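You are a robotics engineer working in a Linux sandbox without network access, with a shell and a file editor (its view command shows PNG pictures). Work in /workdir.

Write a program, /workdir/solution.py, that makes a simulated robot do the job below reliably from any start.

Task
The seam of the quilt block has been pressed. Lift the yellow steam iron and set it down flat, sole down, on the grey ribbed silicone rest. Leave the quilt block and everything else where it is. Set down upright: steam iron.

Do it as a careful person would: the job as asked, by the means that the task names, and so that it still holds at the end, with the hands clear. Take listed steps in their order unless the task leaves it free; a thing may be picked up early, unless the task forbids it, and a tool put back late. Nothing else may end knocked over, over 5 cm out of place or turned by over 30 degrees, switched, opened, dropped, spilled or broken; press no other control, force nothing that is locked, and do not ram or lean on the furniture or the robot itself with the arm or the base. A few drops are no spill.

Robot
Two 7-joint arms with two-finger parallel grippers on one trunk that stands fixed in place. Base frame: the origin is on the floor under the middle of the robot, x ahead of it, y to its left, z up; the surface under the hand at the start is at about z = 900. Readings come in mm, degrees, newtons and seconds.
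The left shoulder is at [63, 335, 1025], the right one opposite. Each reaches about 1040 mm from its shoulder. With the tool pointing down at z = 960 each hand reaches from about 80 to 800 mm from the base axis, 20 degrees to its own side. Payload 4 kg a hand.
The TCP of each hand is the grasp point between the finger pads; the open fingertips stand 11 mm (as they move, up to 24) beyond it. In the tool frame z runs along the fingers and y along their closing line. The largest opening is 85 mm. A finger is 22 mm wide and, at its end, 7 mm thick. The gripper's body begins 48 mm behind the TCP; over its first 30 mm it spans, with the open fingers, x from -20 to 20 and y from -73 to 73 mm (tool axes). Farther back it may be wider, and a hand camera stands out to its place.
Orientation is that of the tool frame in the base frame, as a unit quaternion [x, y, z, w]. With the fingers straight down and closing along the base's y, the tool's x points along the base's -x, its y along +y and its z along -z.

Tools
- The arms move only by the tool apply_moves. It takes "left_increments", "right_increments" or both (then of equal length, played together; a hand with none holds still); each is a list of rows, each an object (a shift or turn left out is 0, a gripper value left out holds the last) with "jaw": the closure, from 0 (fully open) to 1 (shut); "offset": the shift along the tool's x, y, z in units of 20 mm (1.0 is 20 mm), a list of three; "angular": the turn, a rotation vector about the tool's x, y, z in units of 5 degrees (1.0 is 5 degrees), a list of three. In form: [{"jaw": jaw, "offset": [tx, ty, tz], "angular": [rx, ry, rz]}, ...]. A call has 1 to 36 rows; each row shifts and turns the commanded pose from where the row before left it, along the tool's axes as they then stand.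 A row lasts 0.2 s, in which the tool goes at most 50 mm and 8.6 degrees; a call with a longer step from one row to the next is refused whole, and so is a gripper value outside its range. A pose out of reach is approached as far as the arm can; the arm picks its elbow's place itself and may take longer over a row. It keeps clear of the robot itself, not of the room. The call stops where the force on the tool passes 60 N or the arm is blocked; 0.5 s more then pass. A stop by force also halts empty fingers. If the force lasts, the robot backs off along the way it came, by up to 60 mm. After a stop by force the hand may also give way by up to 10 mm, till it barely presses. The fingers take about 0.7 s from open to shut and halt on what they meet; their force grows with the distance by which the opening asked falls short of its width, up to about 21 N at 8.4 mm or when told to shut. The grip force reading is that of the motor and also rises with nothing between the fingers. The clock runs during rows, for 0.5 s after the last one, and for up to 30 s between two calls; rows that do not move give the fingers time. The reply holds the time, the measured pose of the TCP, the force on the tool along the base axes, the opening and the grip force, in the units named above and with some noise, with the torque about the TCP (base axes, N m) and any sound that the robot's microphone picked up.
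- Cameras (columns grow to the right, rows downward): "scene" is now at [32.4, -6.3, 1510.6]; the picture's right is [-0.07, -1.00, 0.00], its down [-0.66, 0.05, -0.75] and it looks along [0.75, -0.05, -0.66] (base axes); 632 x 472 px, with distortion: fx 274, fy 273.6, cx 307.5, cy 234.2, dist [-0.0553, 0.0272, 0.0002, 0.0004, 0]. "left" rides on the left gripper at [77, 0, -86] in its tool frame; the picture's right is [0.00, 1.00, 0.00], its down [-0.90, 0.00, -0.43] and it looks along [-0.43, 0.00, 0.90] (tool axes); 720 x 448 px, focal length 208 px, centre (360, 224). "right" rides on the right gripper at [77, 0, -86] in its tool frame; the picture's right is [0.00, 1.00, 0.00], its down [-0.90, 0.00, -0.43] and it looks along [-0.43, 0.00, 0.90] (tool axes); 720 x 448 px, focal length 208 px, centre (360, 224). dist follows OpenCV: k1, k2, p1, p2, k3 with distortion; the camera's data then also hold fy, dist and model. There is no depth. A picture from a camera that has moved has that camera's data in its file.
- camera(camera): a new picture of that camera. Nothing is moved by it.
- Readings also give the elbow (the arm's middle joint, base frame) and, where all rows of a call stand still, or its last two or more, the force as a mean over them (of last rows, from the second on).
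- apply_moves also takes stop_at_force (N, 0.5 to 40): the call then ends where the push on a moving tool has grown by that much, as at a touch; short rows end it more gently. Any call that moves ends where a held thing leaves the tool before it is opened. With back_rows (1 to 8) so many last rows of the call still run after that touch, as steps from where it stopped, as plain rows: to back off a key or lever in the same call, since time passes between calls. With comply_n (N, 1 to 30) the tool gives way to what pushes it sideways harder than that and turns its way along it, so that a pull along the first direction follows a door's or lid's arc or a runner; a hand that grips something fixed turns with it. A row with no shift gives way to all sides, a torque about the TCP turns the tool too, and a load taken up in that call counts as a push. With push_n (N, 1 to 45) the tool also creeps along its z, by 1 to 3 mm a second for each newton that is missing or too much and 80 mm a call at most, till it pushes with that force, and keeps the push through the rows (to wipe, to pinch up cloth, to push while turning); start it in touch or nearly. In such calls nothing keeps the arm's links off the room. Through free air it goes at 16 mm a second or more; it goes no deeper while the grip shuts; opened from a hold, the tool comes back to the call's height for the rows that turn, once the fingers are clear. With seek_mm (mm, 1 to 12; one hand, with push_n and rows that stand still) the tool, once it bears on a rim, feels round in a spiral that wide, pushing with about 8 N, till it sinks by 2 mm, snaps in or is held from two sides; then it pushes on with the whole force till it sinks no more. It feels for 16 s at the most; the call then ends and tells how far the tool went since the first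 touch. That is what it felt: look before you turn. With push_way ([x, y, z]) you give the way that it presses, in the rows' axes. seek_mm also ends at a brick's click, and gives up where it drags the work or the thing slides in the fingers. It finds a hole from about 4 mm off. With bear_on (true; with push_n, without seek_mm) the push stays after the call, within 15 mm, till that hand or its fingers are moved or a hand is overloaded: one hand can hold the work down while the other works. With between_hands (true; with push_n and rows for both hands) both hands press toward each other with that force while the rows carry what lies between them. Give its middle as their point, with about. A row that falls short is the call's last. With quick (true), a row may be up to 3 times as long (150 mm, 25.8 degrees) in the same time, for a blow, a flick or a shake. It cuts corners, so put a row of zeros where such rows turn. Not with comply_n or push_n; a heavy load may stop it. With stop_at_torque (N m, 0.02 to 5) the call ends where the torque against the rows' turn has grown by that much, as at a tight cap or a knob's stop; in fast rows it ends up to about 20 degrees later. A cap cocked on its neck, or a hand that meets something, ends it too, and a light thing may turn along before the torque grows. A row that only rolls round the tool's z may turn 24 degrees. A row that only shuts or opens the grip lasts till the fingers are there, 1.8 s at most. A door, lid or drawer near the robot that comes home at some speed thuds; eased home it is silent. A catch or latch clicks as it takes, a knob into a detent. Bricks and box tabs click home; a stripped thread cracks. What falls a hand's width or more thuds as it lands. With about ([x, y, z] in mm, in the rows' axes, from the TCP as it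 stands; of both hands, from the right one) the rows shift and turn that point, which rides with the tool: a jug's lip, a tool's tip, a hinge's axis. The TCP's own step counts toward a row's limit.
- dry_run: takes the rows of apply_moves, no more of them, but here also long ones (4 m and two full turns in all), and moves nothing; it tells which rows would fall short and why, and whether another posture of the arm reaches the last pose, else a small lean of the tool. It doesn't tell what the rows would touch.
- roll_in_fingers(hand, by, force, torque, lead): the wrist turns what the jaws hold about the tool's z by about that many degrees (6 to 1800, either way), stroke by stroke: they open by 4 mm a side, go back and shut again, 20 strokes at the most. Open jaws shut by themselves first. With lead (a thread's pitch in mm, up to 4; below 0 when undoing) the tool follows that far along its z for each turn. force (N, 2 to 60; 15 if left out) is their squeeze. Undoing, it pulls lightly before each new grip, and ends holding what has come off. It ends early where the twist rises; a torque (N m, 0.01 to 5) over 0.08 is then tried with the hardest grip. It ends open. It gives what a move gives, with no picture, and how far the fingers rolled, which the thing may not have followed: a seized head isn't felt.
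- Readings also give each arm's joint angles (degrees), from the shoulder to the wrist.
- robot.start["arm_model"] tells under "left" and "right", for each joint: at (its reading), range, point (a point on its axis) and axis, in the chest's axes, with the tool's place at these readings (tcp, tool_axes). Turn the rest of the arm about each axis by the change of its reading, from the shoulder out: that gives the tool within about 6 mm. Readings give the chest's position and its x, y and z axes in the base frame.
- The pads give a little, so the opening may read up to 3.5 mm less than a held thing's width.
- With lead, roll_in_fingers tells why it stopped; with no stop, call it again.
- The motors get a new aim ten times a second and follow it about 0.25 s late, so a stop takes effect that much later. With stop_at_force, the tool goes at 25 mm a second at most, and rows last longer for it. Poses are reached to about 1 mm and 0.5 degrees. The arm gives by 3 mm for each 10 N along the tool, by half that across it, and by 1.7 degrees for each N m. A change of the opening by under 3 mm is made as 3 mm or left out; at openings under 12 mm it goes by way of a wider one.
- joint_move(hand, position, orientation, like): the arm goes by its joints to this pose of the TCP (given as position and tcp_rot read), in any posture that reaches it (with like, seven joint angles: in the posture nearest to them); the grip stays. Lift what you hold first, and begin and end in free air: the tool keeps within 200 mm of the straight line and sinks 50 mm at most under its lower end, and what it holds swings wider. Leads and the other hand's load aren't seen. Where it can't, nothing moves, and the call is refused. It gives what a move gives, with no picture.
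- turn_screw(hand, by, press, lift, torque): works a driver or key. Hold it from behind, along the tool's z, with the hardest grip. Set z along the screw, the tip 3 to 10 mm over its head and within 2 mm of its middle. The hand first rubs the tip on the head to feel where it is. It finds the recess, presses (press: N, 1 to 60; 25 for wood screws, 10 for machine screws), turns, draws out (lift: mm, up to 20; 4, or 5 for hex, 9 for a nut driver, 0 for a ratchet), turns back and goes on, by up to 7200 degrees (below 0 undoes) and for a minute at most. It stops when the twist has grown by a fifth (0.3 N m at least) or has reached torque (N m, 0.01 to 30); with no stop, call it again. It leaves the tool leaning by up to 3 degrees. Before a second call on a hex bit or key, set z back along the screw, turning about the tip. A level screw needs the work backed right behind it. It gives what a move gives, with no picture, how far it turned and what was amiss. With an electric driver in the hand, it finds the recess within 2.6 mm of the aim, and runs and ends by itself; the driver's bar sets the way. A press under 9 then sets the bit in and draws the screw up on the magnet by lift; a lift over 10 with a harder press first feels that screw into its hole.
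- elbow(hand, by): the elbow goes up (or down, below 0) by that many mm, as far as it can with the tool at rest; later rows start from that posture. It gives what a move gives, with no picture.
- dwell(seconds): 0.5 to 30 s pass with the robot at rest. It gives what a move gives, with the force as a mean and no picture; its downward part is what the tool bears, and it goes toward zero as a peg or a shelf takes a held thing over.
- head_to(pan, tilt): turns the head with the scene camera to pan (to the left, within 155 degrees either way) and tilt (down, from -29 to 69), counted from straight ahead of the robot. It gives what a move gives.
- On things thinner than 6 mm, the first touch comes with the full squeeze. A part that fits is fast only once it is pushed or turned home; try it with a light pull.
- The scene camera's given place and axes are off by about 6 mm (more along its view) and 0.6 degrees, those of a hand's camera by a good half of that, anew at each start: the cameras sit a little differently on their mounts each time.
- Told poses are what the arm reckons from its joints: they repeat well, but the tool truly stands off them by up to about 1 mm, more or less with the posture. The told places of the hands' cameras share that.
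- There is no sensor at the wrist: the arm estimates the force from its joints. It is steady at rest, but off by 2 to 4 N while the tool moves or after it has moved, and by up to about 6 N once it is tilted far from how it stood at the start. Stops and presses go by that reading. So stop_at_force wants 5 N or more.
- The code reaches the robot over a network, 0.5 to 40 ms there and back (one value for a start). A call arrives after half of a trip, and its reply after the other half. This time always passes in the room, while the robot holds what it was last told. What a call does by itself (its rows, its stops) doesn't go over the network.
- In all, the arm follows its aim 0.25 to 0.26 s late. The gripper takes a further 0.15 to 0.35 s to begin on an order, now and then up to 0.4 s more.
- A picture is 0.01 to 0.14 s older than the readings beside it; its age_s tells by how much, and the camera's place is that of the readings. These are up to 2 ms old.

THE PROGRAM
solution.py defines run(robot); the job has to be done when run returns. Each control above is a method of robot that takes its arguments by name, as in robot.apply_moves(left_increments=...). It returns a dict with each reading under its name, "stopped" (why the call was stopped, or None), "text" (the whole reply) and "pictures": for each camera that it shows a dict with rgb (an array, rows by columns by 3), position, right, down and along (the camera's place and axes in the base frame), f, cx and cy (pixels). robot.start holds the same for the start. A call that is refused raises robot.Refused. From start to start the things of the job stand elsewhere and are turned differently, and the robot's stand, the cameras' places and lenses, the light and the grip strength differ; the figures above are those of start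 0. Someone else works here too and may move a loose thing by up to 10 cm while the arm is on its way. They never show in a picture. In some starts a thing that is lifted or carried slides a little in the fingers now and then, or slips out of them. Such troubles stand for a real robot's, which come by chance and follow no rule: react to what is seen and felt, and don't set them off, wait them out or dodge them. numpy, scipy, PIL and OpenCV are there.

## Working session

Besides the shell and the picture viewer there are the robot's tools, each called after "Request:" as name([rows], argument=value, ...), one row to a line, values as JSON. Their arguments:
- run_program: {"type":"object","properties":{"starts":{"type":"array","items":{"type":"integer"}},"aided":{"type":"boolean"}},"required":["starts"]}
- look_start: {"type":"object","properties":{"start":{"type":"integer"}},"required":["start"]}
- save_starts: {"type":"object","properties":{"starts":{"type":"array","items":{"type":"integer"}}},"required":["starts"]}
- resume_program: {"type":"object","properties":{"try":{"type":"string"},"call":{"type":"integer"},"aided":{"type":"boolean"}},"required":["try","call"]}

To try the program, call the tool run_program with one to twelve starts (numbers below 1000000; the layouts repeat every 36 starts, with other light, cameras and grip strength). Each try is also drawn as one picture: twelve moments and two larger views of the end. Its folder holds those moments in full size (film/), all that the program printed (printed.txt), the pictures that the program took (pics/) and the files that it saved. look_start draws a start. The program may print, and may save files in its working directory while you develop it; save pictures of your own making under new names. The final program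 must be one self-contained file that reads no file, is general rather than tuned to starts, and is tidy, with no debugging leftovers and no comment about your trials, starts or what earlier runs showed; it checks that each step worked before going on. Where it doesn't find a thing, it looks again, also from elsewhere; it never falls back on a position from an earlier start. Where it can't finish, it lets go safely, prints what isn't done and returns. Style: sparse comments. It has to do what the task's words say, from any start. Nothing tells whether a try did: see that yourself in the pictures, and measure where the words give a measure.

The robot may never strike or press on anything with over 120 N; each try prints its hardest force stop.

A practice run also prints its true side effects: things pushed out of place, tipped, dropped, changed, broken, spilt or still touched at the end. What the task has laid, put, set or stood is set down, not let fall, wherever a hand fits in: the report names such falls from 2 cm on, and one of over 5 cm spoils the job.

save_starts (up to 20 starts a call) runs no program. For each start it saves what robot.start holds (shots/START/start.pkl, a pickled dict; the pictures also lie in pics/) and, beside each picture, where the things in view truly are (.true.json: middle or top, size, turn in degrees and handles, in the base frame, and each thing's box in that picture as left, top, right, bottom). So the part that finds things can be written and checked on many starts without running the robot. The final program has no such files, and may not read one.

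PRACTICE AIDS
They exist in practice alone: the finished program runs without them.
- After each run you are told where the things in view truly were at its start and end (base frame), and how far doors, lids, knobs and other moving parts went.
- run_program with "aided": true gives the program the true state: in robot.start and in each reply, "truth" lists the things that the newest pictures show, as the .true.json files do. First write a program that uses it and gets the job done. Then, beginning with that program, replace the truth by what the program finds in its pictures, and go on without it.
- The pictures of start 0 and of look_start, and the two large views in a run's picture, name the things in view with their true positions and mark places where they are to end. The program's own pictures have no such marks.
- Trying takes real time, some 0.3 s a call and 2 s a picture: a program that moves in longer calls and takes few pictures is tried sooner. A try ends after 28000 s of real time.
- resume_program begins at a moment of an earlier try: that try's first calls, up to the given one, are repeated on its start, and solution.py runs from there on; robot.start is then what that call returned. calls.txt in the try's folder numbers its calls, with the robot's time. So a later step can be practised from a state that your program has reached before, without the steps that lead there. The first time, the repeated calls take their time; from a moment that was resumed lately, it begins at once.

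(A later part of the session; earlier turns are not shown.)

View /workdir/pics/a.png

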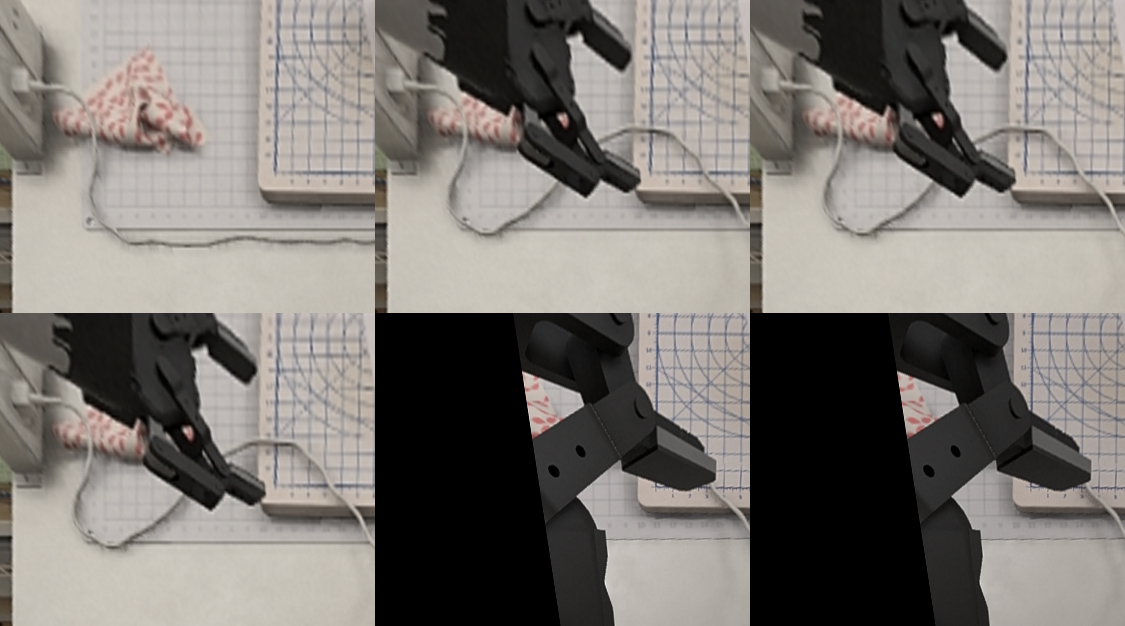

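View /workdir/runs/036_start2021/film.png

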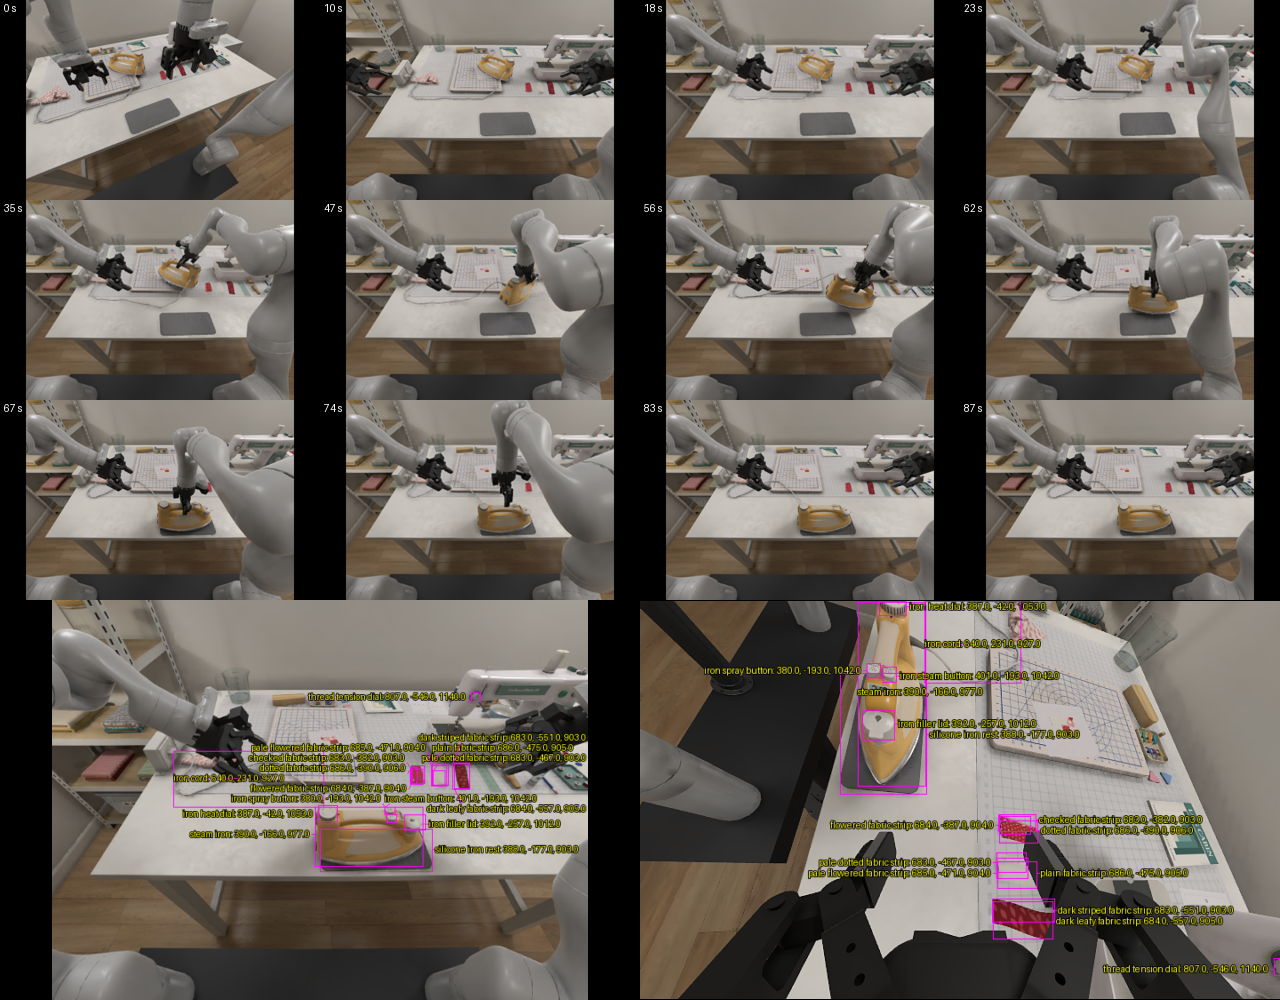

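Request:
run_program(starts=[2028,2029,2030,2031,2032,2033,2034,2035,2036,2037,2038,2039])

```text
start 2028: the program ran to its end; ended at 91 s after 61 calls; force stops 0; side effects: none; picture: runs/037_start2028/film.png
truly, at the start (base frame, mm): steam iron middle [791.0, -90.0, 997.0], turned 52.0 degrees; silicone iron rest middle [398.0, 97.0, 903.0], turned 3.0 degrees; iron cord middle [569.0, 215.0, 921.0]; iron heat dial middle [714.0, -187.0, 1073.0], turned to 0.0 degrees (shut 0.0, open 210.0); checked fabric strip middle [633.0, -332.0, 903.0], its own corners [[588.0, -301.0, 903.0], [588.0, -339.0, 903.0], [679.0, -360.0, 903.0], [678.0, -323.0, 903.0]], 100% lying open; flowered fabric strip middle [634.0, -337.0, 904.0], its own corners [[589.0, -307.0, 904.0], [590.0, -344.0, 904.0], [680.0, -365.0, 903.0], [679.0, -328.0, 903.0]], 100% lying open
truly, at the end (base frame, mm): steam iron middle [395.0, 114.0, 977.0], turned -87.0 degrees; silicone iron rest middle [398.0, 97.0, 903.0], turned 3.0 degrees; iron heat dial middle [389.0, 237.0, 1053.0], turned to 0.0 degrees (shut 0.0, open 210.0); iron cord middle [480.0, 463.0, 918.0]; iron filler lid middle [400.0, 22.0, 1012.0], turned to -0.0 degrees (shut 0.0, open 88.0); iron steam button middle [407.0, 87.0, 1042.0], slid to -0.0 (shut 0.0, open 4.0); iron spray button middle [386.0, 86.0, 1042.0], slid to -0.0 (shut 0.0, open 4.0); checked fabric strip middle [633.0, -332.0, 903.0], its own corners [[588.0, -301.0, 903.0], [588.0, -339.0, 903.0], [679.0, -360.0, 903.0], [678.0, -323.0, 903.0]], 100% lying open; flowered fabric strip middle [634.0, -337.0, 904.0], its own corners [[589.0, -307.0, 904.0], [590.0, -344.0, 904.0], [680.0, -365.0, 903.0], [679.0, -328.0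, 903.0]], 100% lying open; dotted fabric strip middle [636.0, -340.0, 906.0], its own corners [[587.0, -317.0, 906.0], [592.0, -352.0, 903.0], [685.0, -363.0, 904.0], [679.0, -326.0, 903.0]], 100% lying open; leaf print cotton middle [716.0, 419.0, 912.0], its own corners [[661.0, 376.0, 903.0], [687.0, 305.0, 905.0], [831.0, 403.0, 908.0], [718.0, 563.0, 900.0]], 52% lying open; iron plug middle [700.0, 558.0, 955.0], turned 0.0 degrees; pale dotted fabric strip middle [633.0, -417.0, 903.0], its own corners [[579.0, -383.0, 903.0], [578.0, -420.0, 903.0], [687.0, -449.0, 903.0], [688.0, -411.0, 903.0]], 100% lying open; pale flowered fabric strip middle [635.0, -421.0, 904.0], its own corners [[577.0, -394.0, 904.0], [581.0, -431.0, 903.0], [692.0, -446.0, 903.0], [689.0, -408.0, 903.0]], 100% lying open; plain fabric strip middle [636.0, -425.0, 905.0], its own corners [[578.0, -401.0, 907.0], [582.0, -436.0, 903.0], [694.0, -448.0, 903.0], [690.0, -411.0, 904.0]], 100% lying open; sewn centre patches middle [783.0, -31.0, 926.0], its own corners [[749.0, -5.0, 926.0], [760.0, -68.0, 926.0], [817.0, -58.0, 926.0], [807.0, 5.0, 926.0]], 100% lying open
truly, parts that move: iron heat dial turns from 0 (shut) to 210 (open) degrees: 0 at the start, 0 to 0 on the way, 0 at the end; thread tension dial turns from -90 (shut) to 90 (open) degrees: -0 at the start, -0 to -0 on the way, -0 at the end; iron steam button slides from 0 (shut) to 4 (open) mm: -0 at the start, -0 to -0 on the way, -0 at the end; iron spray button slides from 0 (shut) to 4 (open) mm: -0 at the start, -0 to -0 on the way, -0 at the end; iron filler lid turns from 0 (shut) to 88 (open) degrees: -0 at the start, -0 to -0 on the way, -0 at the end; bobbin cover slides from 0 (shut) to 45 (open) mm: 0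 at the start, 0 to 0 on the way, 0 at the end
The iron stands flat on its rest.

start 2029: the program ran to its end; ended at 135 s after 95 calls; force stops 0; side effects: none; picture: runs/037_start2029/film.png
truly, at the start (base frame, mm): steam iron middle [841.0, -90.0, 997.0], turned 52.0 degrees; silicone iron rest middle [410.0, 214.0, 903.0], turned -161.0 degrees; iron cord middle [619.0, 215.0, 921.0]; iron heat dial middle [764.0, -187.0, 1073.0], turned to 0.0 degrees (shut 0.0, open 210.0); checked fabric strip middle [683.0, -332.0, 903.0], its own corners [[638.0, -301.0, 903.0], [638.0, -339.0, 903.0], [729.0, -360.0, 903.0], [728.0, -323.0, 903.0]], 100% lying open; flowered fabric strip middle [684.0, -337.0, 904.0], its own corners [[639.0, -307.0, 904.0], [640.0, -344.0, 904.0], [730.0, -365.0, 903.0], [729.0, -328.0, 903.0]], 100% lying open; dotted fabric strip middle [686.0, -340.0, 906.0], its own corners [[637.0, -317.0, 906.0], [642.0, -352.0, 903.0], [735.0, -363.0, 904.0], [729.0, -326.0, 903.0]], 100% lying open; pale dotted fabric strip middle [683.0, -417.0, 903.0], its own corners [[629.0, -383.0, 903.0], [628.0, -420.0, 903.0], [737.0, -449.0, 903.0], [738.0, -411.0, 903.0]], 100% lying open; pale flowered fabric strip middle [685.0, -421.0, 904.0], its own corners [[627.0, -394.0, 904.0], [631.0, -431.0, 903.0], [742.0, -446.0, 903.0], [739.0, -408.0, 903.0]], 100% lying open; plain fabric strip middle [686.0, -425.0, 905.0], its own corners [[628.0, -401.0, 907.0], [632.0, -436.0, 903.0], [744.0, -448.0, 903.0], [740.0, -411.0, 904.0]], 100% lying open; iron steam button middle [850.0, -62.0, 1063.0], slid to -0.0 (shut 0.0, open 4.0)
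truly, at the end (base frame, mm): steam iron middle [401.0, 229.0, 977.0], turned -71.0 degrees; silicone iron rest middle [410.0, 214.0, 903.0], turned -161.0 degrees; iron heat dial middle [361.0, 345.0, 1053.0], turned to 0.0 degrees (shut 0.0, open 210.0); iron cord middle [497.0, 544.0, 915.0]; iron filler lid middle [432.0, 142.0, 1012.0], turned to -0.0 degrees (shut 0.0, open 88.0); iron steam button middle [420.0, 206.0, 1042.0], slid to -0.0 (shut 0.0, open 4.0); iron spray button middle [401.0, 199.0, 1042.0], slid to -0.0 (shut 0.0, open 4.0); sewn centre patches middle [833.0, -31.0, 926.0], its own corners [[799.0, -5.0, 926.0], [810.0, -68.0, 926.0], [867.0, -58.0, 926.0], [857.0, 5.0, 926.0]], 100% lying open; started quilt block middle [852.0, -41.0, 926.0], its own corners [[750.0, 32.0, 926.0], [779.0, -143.0, 926.0], [954.0, -114.0, 930.0], [925.0, 61.0, 926.0]], 100% lying open; sewn leaf patch middle [876.0, -25.0, 926.0], its own corners [[858.0, 5.0, 926.0], [868.0, -58.0, 926.0], [894.0, -54.0, 926.0], [883.0, 9.0, 926.0]], 100% lying open; pressing board middle [884.0, 40.0, 914.0], turned -91.0 degrees; iron plug middle [750.0, 558.0, 955.0], turned 0.0 degrees; checked fabric strip middle [683.0, -332.0, 903.0], its own corners [[638.0, -301.0, 903.0], [638.0, -339.0, 903.0], [729.0, -360.0, 903.0], [728.0, -323.0, 903.0]], 100% lying open; flowered fabric strip middle [684.0, -337.0, 904.0], its own corners [[639.0, -307.0, 904.0], [640.0, -344.0, 904.0], [730.0, -365.0, 903.0], [729.0, -328.0, 903.0]], 100% lying open; dotted fabric strip middle [686.0, -340.0, 906.0], its own corners [[637.0, -317.0, 906.0], [642.0, -352.0, 903.0], [735.0, -363.0, 904.0], [729.0, -326.0, 903.0]], 100% lying open; leaf print cotton middle [766.0, 419.0, 912.0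], its own corners [[711.0, 376.0, 903.0], [737.0, 305.0, 905.0], [881.0, 403.0, 908.0], [768.0, 563.0, 900.0]], 52% lying open
truly, parts that move: iron heat dial turns from 0 (shut) to 210 (open) degrees: 0 at the start, 0 to 0 on the way, 0 at the end; iron steam button slides from 0 (shut) to 4 (open) mm: -0 at the start, -0 to -0 on the way, -0 at the end; thread tension dial turns from -90 (shut) to 90 (open) degrees: -0 at the start, -0 to -0 on the way, -0 at the end; presser foot lever turns from 0 (shut) to 50 (open) degrees: 49.4 at the start, 49.4 to 49.4 on the way, 49.4 at the end; iron spray button slides from 0 (shut) to 4 (open) mm: -0 at the start, -0 to -0 on the way, -0 at the end; iron filler lid turns from 0 (shut) to 88 (open) degrees: -0 at the start, -0 to -0 on the way, -0 at the end; bobbin cover slides from 0 (shut) to 45 (open) mm: 0 at the start, 0 to 0 on the way, 0 at the end
The iron stands flat on its rest.

start 2030: the program ran to its end; ended at 98 s after 62 calls; force stops 0; side effects: none; picture: runs/037_start2030/film.png
truly, at the start (base frame, mm): steam iron middle [891.0, -90.0, 997.0], turned 52.0 degrees; silicone iron rest middle [436.0, 37.0, 903.0], turned 167.0 degrees; iron heat dial middle [814.0, -187.0, 1073.0], turned to 0.0 degrees (shut 0.0, open 210.0); checked fabric strip middle [733.0, -332.0, 903.0], its own corners [[688.0, -301.0, 903.0], [688.0, -339.0, 903.0], [779.0, -360.0, 903.0], [778.0, -323.0, 903.0]], 100% lying open; flowered fabric strip middle [735.0, -337.0, 904.0], its own corners [[689.0, -307.0, 904.0], [690.0, -344.0, 904.0], [780.0, -365.0, 903.0], [779.0, -328.0, 903.0]], 100% lying open; dotted fabric strip middle [736.0, -340.0, 906.0], its own corners [[687.0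, -316.0, 906.0], [693.0, -352.0, 903.0], [785.0, -363.0, 904.0], [779.0, -326.0, 903.0]], 100% lying open; iron cord middle [669.0, 215.0, 921.0]; pale dotted fabric strip middle [733.0, -417.0, 903.0], its own corners [[680.0, -383.0, 903.0], [678.0, -420.0, 903.0], [787.0, -448.0, 903.0], [788.0, -411.0, 903.0]], 100% lying open; pale flowered fabric strip middle [735.0, -421.0, 904.0], its own corners [[678.0, -394.0, 904.0], [681.0, -431.0, 903.0], [792.0, -445.0, 903.0], [789.0, -408.0, 903.0]], 100% lying open; plain fabric strip middle [736.0, -425.0, 905.0], its own corners [[678.0, -401.0, 907.0], [682.0, -436.0, 903.0], [794.0, -448.0, 903.0], [790.0, -411.0, 904.0]], 100% lying open
truly, at the end (base frame, mm): steam iron middle [432.0, 53.0, 977.0], turned -104.0 degrees; silicone iron rest middle [436.0, 37.0, 903.0], turned 167.0 degrees; iron heat dial middle [461.0, 173.0, 1053.0], turned to 0.0 degrees (shut 0.0, open 210.0); iron filler lid middle [410.0, -36.0, 1012.0], turned to -0.0 degrees (shut 0.0, open 88.0); iron cord middle [585.0, 435.0, 918.0]; iron steam button middle [436.0, 24.0, 1042.0], slid to -0.0 (shut 0.0, open 4.0); iron spray button middle [415.0, 29.0, 1042.0], slid to -0.0 (shut 0.0, open 4.0); leaf print cotton middle [816.0, 419.0, 912.0], its own corners [[761.0, 376.0, 903.0], [787.0, 305.0, 905.0], [931.0, 403.0, 908.0], [818.0, 563.0, 900.0]], 52% lying open; checked fabric strip middle [733.0, -332.0, 903.0], its own corners [[688.0, -301.0, 903.0], [688.0, -339.0, 903.0], [779.0, -360.0, 903.0], [778.0, -323.0, 903.0]], 100% lying open; flowered fabric strip middle [735.0, -337.0, 904.0], its own corners [[689.0, -307.0, 904.0], [690.0, -344.0, 904.0], [780.0, -365.0, 903.0], [779.0, -328.0, 903.0]], 100% lying open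; dotted fabric strip middle [736.0, -340.0, 906.0], its own corners [[687.0, -316.0, 906.0], [693.0, -352.0, 903.0], [785.0, -363.0, 904.0], [779.0, -326.0, 903.0]], 100% lying open; iron plug middle [800.0, 558.0, 955.0], turned 0.0 degrees; pale dotted fabric strip middle [733.0, -417.0, 903.0], its own corners [[680.0, -383.0, 903.0], [678.0, -420.0, 903.0], [787.0, -448.0, 903.0], [788.0, -411.0, 903.0]], 100% lying open; pale flowered fabric strip middle [735.0, -421.0, 904.0], its own corners [[678.0, -394.0, 904.0], [681.0, -431.0, 903.0], [792.0, -445.0, 903.0], [789.0, -408.0, 903.0]], 100% lying open; plain fabric strip middle [736.0, -425.0, 905.0], its own corners [[678.0, -401.0, 907.0], [682.0, -436.0, 903.0], [794.0, -448.0, 903.0], [790.0, -411.0, 904.0]], 100% lying open; dark striped fabric strip middle [733.0, -501.0, 903.0], its own corners [[666.0, -467.0, 903.0], [665.0, -504.0, 903.0], [800.0, -532.0, 904.0], [801.0, -495.0, 904.0]], 100% lying open
truly, parts that move: iron heat dial turns from 0 (shut) to 210 (open) degrees: 0 at the start, 0 to 0 on the way, 0 at the end; thread tension dial turns from -90 (shut) to 90 (open) degrees: -0 at the start, -0 to -0 on the way, -0 at the end; iron steam button slides from 0 (shut) to 4 (open) mm: -0 at the start, -0 to -0 on the way, -0 at the end; iron filler lid turns from 0 (shut) to 88 (open) degrees: -0 at the start, -0 to -0 on the way, -0 at the end; bobbin cover slides from 0 (shut) to 45 (open) mm: 0 at the start, 0 to 0 on the way, 0 at the end; iron spray button slides from 0 (shut) to 4 (open) mm: -0 at the start, -0 to -0 on the way, -0 at the end
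The iron stands flat on its rest.

start 2031: the program ran to its end; ended at 95 s after 60 calls; force stops 0; side effects: none; picture: runs/037_start2031/film.png
truly, at the start (base frame, mm): steam iron middle [891.0, -90.0, 997.0], turned 52.0 degrees; silicone iron rest middle [449.0, 26.0, 903.0], turned -164.0 degrees; iron cord middle [669.0, 215.0, 921.0]
truly, at the end (base frame, mm): steam iron middle [447.0, 38.0, 977.0], turned -74.0 degrees; silicone iron rest middle [449.0, 26.0, 903.0], turned -164.0 degrees; iron heat dial middle [413.0, 157.0, 1053.0], turned to 0.0 degrees (shut 0.0, open 210.0); iron filler lid middle [473.0, -50.0, 1012.0], turned to -0.0 degrees (shut 0.0, open 88.0); iron cord middle [561.0, 453.0, 918.0]; iron steam button middle [465.0, 15.0, 1042.0], slid to -0.0 (shut 0.0, open 4.0); checked fabric strip middle [733.0, -332.0, 903.0], its own corners [[688.0, -301.0, 903.0], [688.0, -339.0, 903.0], [779.0, -360.0, 903.0], [778.0, -323.0, 903.0]], 100% lying open; flowered fabric strip middle [735.0, -337.0, 904.0], its own corners [[689.0, -307.0, 904.0], [690.0, -344.0, 904.0], [780.0, -365.0, 903.0], [779.0, -328.0, 903.0]], 100% lying open; dotted fabric strip middle [736.0, -340.0, 906.0], its own corners [[687.0, -316.0, 906.0], [693.0, -352.0, 903.0], [785.0, -363.0, 904.0], [779.0, -326.0, 903.0]], 100% lying open; iron spray button middle [445.0, 9.0, 1042.0], slid to -0.0 (shut 0.0, open 4.0); pale dotted fabric strip middle [733.0, -417.0, 903.0], its own corners [[680.0, -383.0, 903.0], [678.0, -420.0, 903.0], [787.0, -448.0, 903.0], [788.0, -411.0, 903.0]], 100% lying open; pale flowered fabric strip middle [735.0, -421.0, 904.0], its own corners [[678.0, -394.0, 904.0], [681.0, -431.0, 903.0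], [792.0, -445.0, 903.0], [789.0, -408.0, 903.0]], 100% lying open; plain fabric strip middle [736.0, -425.0, 905.0], its own corners [[678.0, -401.0, 907.0], [682.0, -436.0, 903.0], [794.0, -448.0, 903.0], [790.0, -411.0, 904.0]], 100% lying open; dark striped fabric strip middle [733.0, -501.0, 903.0], its own corners [[666.0, -467.0, 903.0], [665.0, -504.0, 903.0], [800.0, -532.0, 904.0], [801.0, -495.0, 904.0]], 100% lying open; dark leafy fabric strip middle [734.0, -506.0, 905.0], its own corners [[668.0, -471.0, 904.0], [666.0, -507.0, 903.0], [800.0, -538.0, 903.0], [802.0, -502.0, 905.0]], 100% lying open; sewn centre patches middle [883.0, -31.0, 926.0], its own corners [[849.0, -5.0, 926.0], [860.0, -67.0, 926.0], [917.0, -58.0, 926.0], [907.0, 5.0, 926.0]], 100% lying open
truly, parts that move: iron heat dial turns from 0 (shut) to 210 (open) degrees: 0 at the start, 0 to 0 on the way, 0 at the end; thread tension dial turns from -90 (shut) to 90 (open) degrees: -0 at the start, -0 to -0 on the way, -0 at the end; iron steam button slides from 0 (shut) to 4 (open) mm: -0 at the start, -0 to -0 on the way, -0 at the end; iron spray button slides from 0 (shut) to 4 (open) mm: -0 at the start, -0 to -0 on the way, -0 at the end; iron filler lid turns from 0 (shut) to 88 (open) degrees: -0 at the start, -0 to -0 on the way, -0 at the end; bobbin cover slides from 0 (shut) to 45 (open) mm: 0 at the start, 0 to 0 on the way, 0 at the end
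The iron stands flat on its rest.

start 2032: the program ran to its end; ended at 88 s after 58 calls; force stops 0; side effects: none; picture: runs/037_start2032/film.png
truly, at the start (base frame, mm): steam iron middle [841.0, -140.0, 997.0], turned 52.0 degrees; silicone iron rest middle [398.0, -47.0, 903.0], turned 2.0 degrees; iron heat dial middle [764.0, -237.0, 1073.0], turned to 0.0 degrees (shut 0.0, open 210.0); iron cord middle [619.0, 165.0, 921.0]; checked fabric strip middle [683.0, -382.0, 903.0], its own corners [[638.0, -351.0, 903.0], [638.0, -389.0, 903.0], [729.0, -410.0, 903.0], [728.0, -373.0, 903.0]], 100% lying open; flowered fabric strip middle [684.0, -387.0, 904.0], its own corners [[639.0, -357.0, 904.0], [640.0, -394.0, 904.0], [730.0, -415.0, 903.0], [729.0, -378.0, 903.0]], 100% lying open; dotted fabric strip middle [686.0, -390.0, 906.0], its own corners [[637.0, -367.0, 906.0], [642.0, -402.0, 903.0], [735.0, -413.0, 904.0], [729.0, -376.0, 903.0]], 100% lying open; pale dotted fabric strip middle [683.0, -467.0, 903.0], its own corners [[629.0, -433.0, 903.0], [628.0, -470.0, 903.0], [737.0, -499.0, 903.0], [738.0, -461.0, 903.0]], 100% lying open; pale flowered fabric strip middle [685.0, -471.0, 904.0], its own corners [[627.0, -444.0, 904.0], [631.0, -481.0, 903.0], [742.0, -496.0, 903.0], [739.0, -458.0, 903.0]], 100% lying open; plain fabric strip middle [686.0, -475.0, 905.0], its own corners [[628.0, -451.0, 907.0], [632.0, -486.0, 903.0], [744.0, -498.0, 903.0], [740.0, -461.0, 904.0]], 100% lying open
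truly, at the end (base frame, mm): steam iron middle [398.0, -34.0, 977.0], turned -87.0 degrees; silicone iron rest middle [398.0, -47.0, 903.0], turned 2.0 degrees; iron heat dial middle [392.0, 90.0, 1053.0], turned to 0.0 degrees (shut 0.0, open 210.0); iron filler lid middle [402.0, -125.0, 1012.0], turned to -0.0 degrees (shut 0.0, open 88.0); iron cord middle [521.0, 370.0, 918.0]; iron steam button middle [410.0, -60.0, 1042.0], slid to -0.0 (shut 0.0, open 4.0); iron spray button middle [389.0, -61.0, 1042.0], slid to -0.0 (shut 0.0, open 4.0); checked fabric strip middle [683.0, -382.0, 903.0], its own corners [[638.0, -351.0, 903.0], [638.0, -389.0, 903.0], [729.0, -410.0, 903.0], [728.0, -373.0, 903.0]], 100% lying open; flowered fabric strip middle [684.0, -387.0, 904.0], its own corners [[639.0, -357.0, 904.0], [640.0, -394.0, 904.0], [730.0, -415.0, 903.0], [729.0, -378.0, 903.0]], 100% lying open; dotted fabric strip middle [686.0, -390.0, 906.0], its own corners [[637.0, -367.0, 906.0], [642.0, -402.0, 903.0], [735.0, -413.0, 904.0], [729.0, -376.0, 903.0]], 100% lying open; pale dotted fabric strip middle [683.0, -467.0, 903.0], its own corners [[629.0, -433.0, 903.0], [628.0, -470.0, 903.0], [737.0, -499.0, 903.0], [738.0, -461.0, 903.0]], 100% lying open; pale flowered fabric strip middle [685.0, -471.0, 904.0], its own corners [[627.0, -444.0, 904.0], [631.0, -481.0, 903.0], [742.0, -496.0, 903.0], [739.0, -458.0, 903.0]], 100% lying open; plain fabric strip middle [686.0, -475.0, 905.0], its own corners [[628.0, -451.0, 907.0], [632.0, -486.0, 903.0], [744.0, -498.0, 903.0], [740.0, -461.0, 904.0]], 100% lying open; thread tension dial middle [807.0, -546.0, 1140.0], turned to -0.0 degrees (shut -90.0, open 90.0); dark striped fabric strip middle [683.0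, -551.0, 903.0], its own corners [[616.0, -518.0, 903.0], [615.0, -554.0, 903.0], [750.0, -582.0, 904.0], [751.0, -545.0, 904.0]], 100% lying open; dark leafy fabric strip middle [684.0, -557.0, 905.0], its own corners [[618.0, -521.0, 904.0], [616.0, -557.0, 903.0], [750.0, -588.0, 903.0], [752.0, -552.0, 905.0]], 100% lying open
truly, parts that move: iron heat dial turns from 0 (shut) to 210 (open) degrees: 0 at the start, 0 to 0 on the way, 0 at the end; presser foot lever turns from 0 (shut) to 50 (open) degrees: 49.4 at the start, 49.4 to 49.4 on the way, 49.4 at the end; thread tension dial turns from -90 (shut) to 90 (open) degrees: -0 at the start, -0 to -0 on the way, -0 at the end; iron steam button slides from 0 (shut) to 4 (open) mm: -0 at the start, -0 to -0 on the way, -0 at the end; iron spray button slides from 0 (shut) to 4 (open) mm: -0 at the start, -0 to -0 on the way, -0 at the end; iron filler lid turns from 0 (shut) to 88 (open) degrees: -0 at the start, -0 to -0 on the way, -0 at the end; bobbin cover slides from 0 (shut) to 45 (open) mm: 0 at the start, 0 to 0 on the way, 0 at the end
The iron stands flat on its rest.

start 2033: the program ran to its end; ended at 93 s after 62 calls; force stops 0; side effects: none; picture: runs/037_start2033/film.png
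truly, at the start (base frame, mm): steam iron middle [841.0, -140.0, 997.0], turned 52.0 degrees; silicone iron rest middle [407.0, 71.0, 903.0], turned -145.0 degrees; iron cord middle [619.0, 165.0, 921.0]; iron heat dial middle [764.0, -237.0, 1073.0], turned to 0.0 degrees (shut 0.0, open 210.0)
truly, at the end (base frame, mm): steam iron middle [398.0, 85.0, 977.0], turned -56.0 degrees; silicone iron rest middle [407.0, 71.0, 903.0], turned -145.0 degrees; iron heat dial middle [329.0, 188.0, 1053.0], turned to 0.0 degrees (shut 0.0, open 210.0); iron filler lid middle [449.0, 9.0, 1012.0], turned to -0.0 degrees (shut 0.0, open 88.0); iron steam button middle [422.0, 69.0, 1042.0], slid to -0.0 (shut 0.0, open 4.0); iron spray button middle [405.0, 57.0, 1042.0], slid to -0.0 (shut 0.0, open 4.0); iron cord middle [487.0, 452.0, 917.0]; sewn centre patches middle [833.0, -81.0, 926.0], its own corners [[799.0, -55.0, 926.0], [810.0, -118.0, 926.0], [867.0, -108.0, 926.0], [857.0, -45.0, 926.0]], 100% lying open; started quilt block middle [852.0, -91.0, 926.0], its own corners [[750.0, -18.0, 926.0], [779.0, -193.0, 926.0], [954.0, -164.0, 930.0], [925.0, 11.0, 926.0]], 100% lying open; sewn leaf patch middle [876.0, -75.0, 926.0], its own corners [[858.0, -45.0, 926.0], [868.0, -108.0, 926.0], [894.0, -104.0, 926.0], [883.0, -41.0, 926.0]], 100% lying open; pressing board middle [884.0, -10.0, 914.0], turned -91.0 degrees; checked fabric strip middle [683.0, -382.0, 903.0], its own corners [[638.0, -351.0, 903.0], [638.0, -389.0, 903.0], [729.0, -410.0, 903.0], [728.0, -373.0, 903.0]], 100% lying open; flowered fabric strip middle [684.0, -387.0, 904.0], its own corners [[639.0, -357.0, 904.0], [640.0, -394.0, 904.0], [730.0, -415.0, 903.0], [729.0, -378.0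, 903.0]], 100% lying open; dotted fabric strip middle [686.0, -390.0, 906.0], its own corners [[637.0, -367.0, 906.0], [642.0, -402.0, 903.0], [735.0, -413.0, 904.0], [729.0, -376.0, 903.0]], 100% lying open; pale dotted fabric strip middle [683.0, -467.0, 903.0], its own corners [[629.0, -433.0, 903.0], [628.0, -470.0, 903.0], [737.0, -499.0, 903.0], [738.0, -461.0, 903.0]], 100% lying open; pale flowered fabric strip middle [685.0, -471.0, 904.0], its own corners [[627.0, -444.0, 904.0], [631.0, -481.0, 903.0], [742.0, -496.0, 903.0], [739.0, -458.0, 903.0]], 100% lying open
truly, parts that move: iron heat dial turns from 0 (shut) to 210 (open) degrees: 0 at the start, 0 to 0 on the way, 0 at the end; thread tension dial turns from -90 (shut) to 90 (open) degrees: -0 at the start, -0 to -0 on the way, -0 at the end; presser foot lever turns from 0 (shut) to 50 (open) degrees: 49.4 at the start, 49.4 to 49.4 on the way, 49.4 at the end; bobbin cover slides from 0 (shut) to 45 (open) mm: 0 at the start, 0 to 0 on the way, 0 at the end; iron steam button slides from 0 (shut) to 4 (open) mm: -0 at the start, -0 to -0 on the way, -0 at the end; iron filler lid turns from 0 (shut) to 88 (open) degrees: -0 at the start, -0 to -0 on the way, -0 at the end; iron spray button slides from 0 (shut) to 4 (open) mm: -0 at the start, -0 to -0 on the way, -0 at the end
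The iron stands flat on its rest.

start 2034: the program ran to its end; ended at 161 s after 118 calls; force stops 0; side effects: none; picture: runs/037_start2034/film.png
truly, at the start (base frame, mm): steam iron middle [841.0, -90.0, 997.0], turned 52.0 degrees; silicone iron rest middle [462.0, 257.0, 903.0], turned -10.0 degrees; iron heat dial middle [764.0, -187.0, 1073.0], turned to 0.0 degrees (shut 0.0, open 210.0); checked fabric strip middle [683.0, -332.0, 903.0], its own corners [[638.0, -301.0, 903.0], [638.0, -339.0, 903.0], [729.0, -360.0, 903.0], [728.0, -323.0, 903.0]], 100% lying open; flowered fabric strip middle [684.0, -337.0, 904.0], its own corners [[639.0, -307.0, 904.0], [640.0, -344.0, 904.0], [730.0, -365.0, 903.0], [729.0, -328.0, 903.0]], 100% lying open; dotted fabric strip middle [686.0, -340.0, 906.0], its own corners [[637.0, -317.0, 906.0], [642.0, -352.0, 903.0], [735.0, -363.0, 904.0], [729.0, -326.0, 903.0]], 100% lying open; iron cord middle [619.0, 215.0, 921.0]; iron steam button middle [850.0, -62.0, 1063.0], slid to -0.0 (shut 0.0, open 4.0); sewn centre patches middle [833.0, -31.0, 926.0], its own corners [[799.0, -5.0, 926.0], [810.0, -68.0, 926.0], [867.0, -58.0, 926.0], [857.0, 5.0, 926.0]], 100% lying open; pale dotted fabric strip middle [683.0, -417.0, 903.0], its own corners [[629.0, -383.0, 903.0], [628.0, -420.0, 903.0], [737.0, -449.0, 903.0], [738.0, -411.0, 903.0]], 100% lying open; pale flowered fabric strip middle [685.0, -421.0, 904.0], its own corners [[627.0, -394.0, 904.0], [631.0, -431.0, 903.0], [742.0, -446.0, 903.0], [739.0, -408.0, 903.0]], 100% lying open
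truly, at the end (base frame, mm): steam iron middle [464.0, 277.0, 977.0], turned -100.0 degrees; silicone iron rest middle [462.0, 257.0, 903.0], turned -10.0 degrees; iron heat dial middle [486.0, 399.0, 1053.0], turned to 0.0 degrees (shut 0.0, open 210.0); iron steam button middle [469.0, 248.0, 1042.0], slid to -0.0 (shut 0.0, open 4.0); iron spray button middle [449.0, 252.0, 1042.0], slid to -0.0 (shut 0.0, open 4.0); iron cord middle [610.0, 467.0, 921.0]; iron filler lid middle [448.0, 187.0, 1012.0], turned to -0.0 degrees (shut 0.0, open 88.0); iron plug middle [750.0, 558.0, 955.0], turned 0.0 degrees; leaf print cotton middle [766.0, 419.0, 912.0], its own corners [[711.0, 376.0, 903.0], [737.0, 305.0, 905.0], [881.0, 403.0, 908.0], [768.0, 563.0, 900.0]], 52% lying open; sewn centre patches middle [833.0, -31.0, 926.0], its own corners [[799.0, -5.0, 926.0], [810.0, -68.0, 926.0], [867.0, -58.0, 926.0], [857.0, 5.0, 926.0]], 100% lying open; started quilt block middle [852.0, -41.0, 926.0], its own corners [[750.0, 32.0, 926.0], [779.0, -143.0, 926.0], [954.0, -114.0, 930.0], [925.0, 61.0, 926.0]], 100% lying open; checked fabric strip middle [683.0, -332.0, 903.0], its own corners [[638.0, -301.0, 903.0], [638.0, -339.0, 903.0], [729.0, -360.0, 903.0], [728.0, -323.0, 903.0]], 100% lying open; flowered fabric strip middle [684.0, -337.0, 904.0], its own corners [[639.0, -307.0, 904.0], [640.0, -344.0, 904.0], [730.0, -365.0, 903.0], [729.0, -328.0, 903.0]], 100% lying open; sewn leaf patch middle [876.0, -25.0, 926.0], its own corners [[858.0, 5.0, 926.0], [868.0, -58.0, 926.0], [894.0, -54.0, 926.0], [883.0, 9.0, 926.0]], 100% lying open; dotted fabric strip middle [686.0, -340.0, 906.0], its own corners [[637.0, -317.0, 906.0], [642.0, -352.0, 903.0],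 [735.0, -363.0, 904.0], [729.0, -326.0, 903.0]], 100% lying open
truly, parts that move: iron heat dial turns from 0 (shut) to 210 (open) degrees: 0 at the start, 0 to 0 on the way, 0 at the end; iron steam button slides from 0 (shut) to 4 (open) mm: -0 at the start, -0 to -0 on the way, -0 at the end; thread tension dial turns from -90 (shut) to 90 (open) degrees: -0 at the start, -0 to -0 on the way, -0 at the end; iron filler lid turns from 0 (shut) to 88 (open) degrees: -0 at the start, -0 to -0 on the way, -0 at the end; bobbin cover slides from 0 (shut) to 45 (open) mm: 0 at the start, 0 to 0 on the way, 0 at the end; iron spray button slides from 0 (shut) to 4 (open) mm: -0 at the start, -0 to -0 on the way, -0 at the end
The iron stands flat on its rest.

start 2035: the program ran to its end; ended at 140 s after 90 calls; force stops 0; side effects: none; picture: runs/037_start2035/film.png
truly, at the start (base frame, mm): steam iron middle [891.0, -90.0, 997.0], turned 52.0 degrees; silicone iron rest middle [443.0, 267.0, 903.0], turned -26.0 degrees; iron cord middle [669.0, 215.0, 921.0]
truly, at the end (base frame, mm): steam iron middle [446.0, 279.0, 977.0], turned -116.0 degrees; silicone iron rest middle [443.0, 267.0, 903.0], turned -26.0 degrees; iron heat dial middle [499.0, 391.0, 1053.0], turned to 0.0 degrees (shut 0.0, open 210.0); iron spray button middle [425.0, 259.0, 1042.0], slid to -0.0 (shut 0.0, open 4.0); iron steam button middle [443.0, 250.0, 1042.0], slid to -0.0 (shut 0.0, open 4.0); iron filler lid middle [406.0, 197.0, 1012.0], turned to -0.0 degrees (shut 0.0, open 88.0); iron cord middle [640.0, 347.0, 921.0]
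truly, parts that move: thread tension dial turns from -90 (shut) to 90 (open) degrees: -0 at the start, -0 to -0 on the way, -0 at the end; iron heat dial turns from 0 (shut) to 210 (open) degrees: 0 at the start, 0 to 0 on the way, 0 at the end; iron steam button slides from 0 (shut) to 4 (open) mm: -0 at the start, -0 to -0 on the way, -0 at the end; iron spray button slides from 0 (shut) to 4 (open) mm: -0 at the start, -0 to -0 on the way, -0 at the end; iron filler lid turns from 0 (shut) to 88 (open) degrees: -0 at the start, -0 to -0 on the way, -0 at the end; bobbin cover slides from 0 (shut) to 45 (open) mm: 0 at the start, 0 to 0 on the way, 0 at the end
The iron stands flat on its rest.

start 2036: the program ran to its end; ended at 134 s after 94 calls; force stops 0; side effects: none; picture: runs/037_start2036/film.png
truly, at the start (base frame, mm): steam iron middle [841.0, -140.0, 997.0], turned 52.0 degrees; silicone iron rest middle [430.0, 92.0, 903.0], turned 20.0 degrees; iron heat dial middle [764.0, -237.0, 1073.0], turned to 0.0 degrees (shut 0.0, open 210.0); iron cord middle [619.0, 165.0, 921.0]; checked fabric strip middle [683.0, -382.0, 903.0], its own corners [[638.0, -351.0, 903.0], [638.0, -389.0, 903.0], [729.0, -410.0, 903.0], [728.0, -373.0, 903.0]], 100% lying open; flowered fabric strip middle [684.0, -387.0, 904.0], its own corners [[639.0, -357.0, 904.0], [640.0, -394.0, 904.0], [730.0, -415.0, 903.0], [729.0, -378.0, 903.0]], 100% lying open; dotted fabric strip middle [686.0, -390.0, 906.0], its own corners [[637.0, -367.0, 906.0], [642.0, -402.0, 903.0], [735.0, -413.0, 904.0], [729.0, -376.0, 903.0]], 100% lying open; iron steam button middle [850.0, -112.0, 1063.0], slid to -0.0 (shut 0.0, open 4.0); pale dotted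 fabric strip middle [683.0, -467.0, 903.0], its own corners [[629.0, -433.0, 903.0], [628.0, -470.0, 903.0], [737.0, -499.0, 903.0], [738.0, -461.0, 903.0]], 100% lying open
truly, at the end (base frame, mm): steam iron middle [423.0, 108.0, 977.0], turned -69.0 degrees; silicone iron rest middle [430.0, 92.0, 903.0], turned 20.0 degrees; iron heat dial middle [380.0, 224.0, 1053.0], turned to 0.0 degrees (shut 0.0, open 210.0); iron filler lid middle [456.0, 23.0, 1012.0], turned to -0.0 degrees (shut 0.0, open 88.0); iron steam button middle [443.0, 87.0, 1042.0], slid to -0.0 (shut 0.0, open 4.0); iron cord middle [602.0, 308.0, 923.0]; iron spray button middle [423.0, 79.0, 1042.0], slid to -0.0 (shut 0.0, open 4.0); sewn centre patches middle [833.0, -81.0, 926.0], its own corners [[799.0, -55.0, 926.0], [810.0, -118.0, 926.0], [867.0, -108.0, 926.0], [857.0, -45.0, 926.0]], 100% lying open; started quilt block middle [852.0, -91.0, 926.0], its own corners [[750.0, -18.0, 926.0], [779.0, -193.0, 926.0], [954.0, -164.0, 930.0], [925.0, 11.0, 926.0]], 100% lying open; sewn leaf patch middle [876.0, -75.0, 926.0], its own corners [[858.0, -45.0, 926.0], [868.0, -108.0, 926.0], [894.0, -104.0, 926.0], [883.0, -41.0, 926.0]], 100% lying open; checked fabric strip middle [683.0, -382.0, 903.0], its own corners [[638.0, -351.0, 903.0], [638.0, -389.0, 903.0], [729.0, -410.0, 903.0], [728.0, -373.0, 903.0]], 100% lying open; flowered fabric strip middle [684.0, -387.0, 904.0], its own corners [[639.0, -357.0, 904.0], [640.0, -394.0, 904.0], [730.0, -415.0, 903.0], [729.0, -378.0, 903.0]], 100% lying open; dotted fabric strip middle [686.0, -390.0, 906.0], its own corners [[637.0, -367.0, 906.0], [642.0, -402.0, 903.0], [735.0, -413.0, 904.0], [729.0, -376.0, 903.0]], 100%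 lying open; pressing board middle [884.0, -10.0, 914.0], turned -91.0 degrees; iron plug middle [750.0, 508.0, 955.0], turned 0.0 degrees; pale dotted fabric strip middle [683.0, -467.0, 903.0], its own corners [[629.0, -433.0, 903.0], [628.0, -470.0, 903.0], [737.0, -499.0, 903.0], [738.0, -461.0, 903.0]], 100% lying open
truly, parts that move: iron heat dial turns from 0 (shut) to 210 (open) degrees: 0 at the start, 0 to 0 on the way, 0 at the end; iron steam button slides from 0 (shut) to 4 (open) mm: -0 at the start, -0 to -0 on the way, -0 at the end; thread tension dial turns from -90 (shut) to 90 (open) degrees: -0 at the start, -0 to -0 on the way, -0 at the end; iron filler lid turns from 0 (shut) to 88 (open) degrees: -0 at the start, -0 to -0 on the way, -0 at the end; bobbin cover slides from 0 (shut) to 45 (open) mm: 0 at the start, 0 to 0 on the way, 0 at the end; iron spray button slides from 0 (shut) to 4 (open) mm: -0 at the start, -0 to -0 on the way, -0 at the end
The iron stands flat on its rest.

start 2037: the program ran to its end; ended at 103 s after 64 calls; force stops 0; side effects: none; picture: runs/037_start2037/film.png
truly, at the start (base frame, mm): steam iron middle [891.0, -90.0, 997.0], turned 52.0 degrees; silicone iron rest middle [475.0, 211.0, 903.0], turned -13.0 degrees; iron heat dial middle [814.0, -187.0, 1073.0], turned to 0.0 degrees (shut 0.0, open 210.0); checked fabric strip middle [733.0, -332.0, 903.0], its own corners [[688.0, -301.0, 903.0], [688.0, -339.0, 903.0], [779.0, -360.0, 903.0], [778.0, -323.0, 903.0]], 100% lying open; flowered fabric strip middle [734.0, -337.0, 904.0], its own corners [[689.0, -307.0, 904.0], [690.0, -344.0, 904.0], [780.0, -365.0, 903.0], [779.0, -328.0, 903.0]], 100% lying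 open; dotted fabric strip middle [736.0, -340.0, 906.0], its own corners [[687.0, -317.0, 906.0], [692.0, -352.0, 903.0], [785.0, -363.0, 904.0], [779.0, -326.0, 903.0]], 100% lying open; iron cord middle [669.0, 215.0, 921.0]
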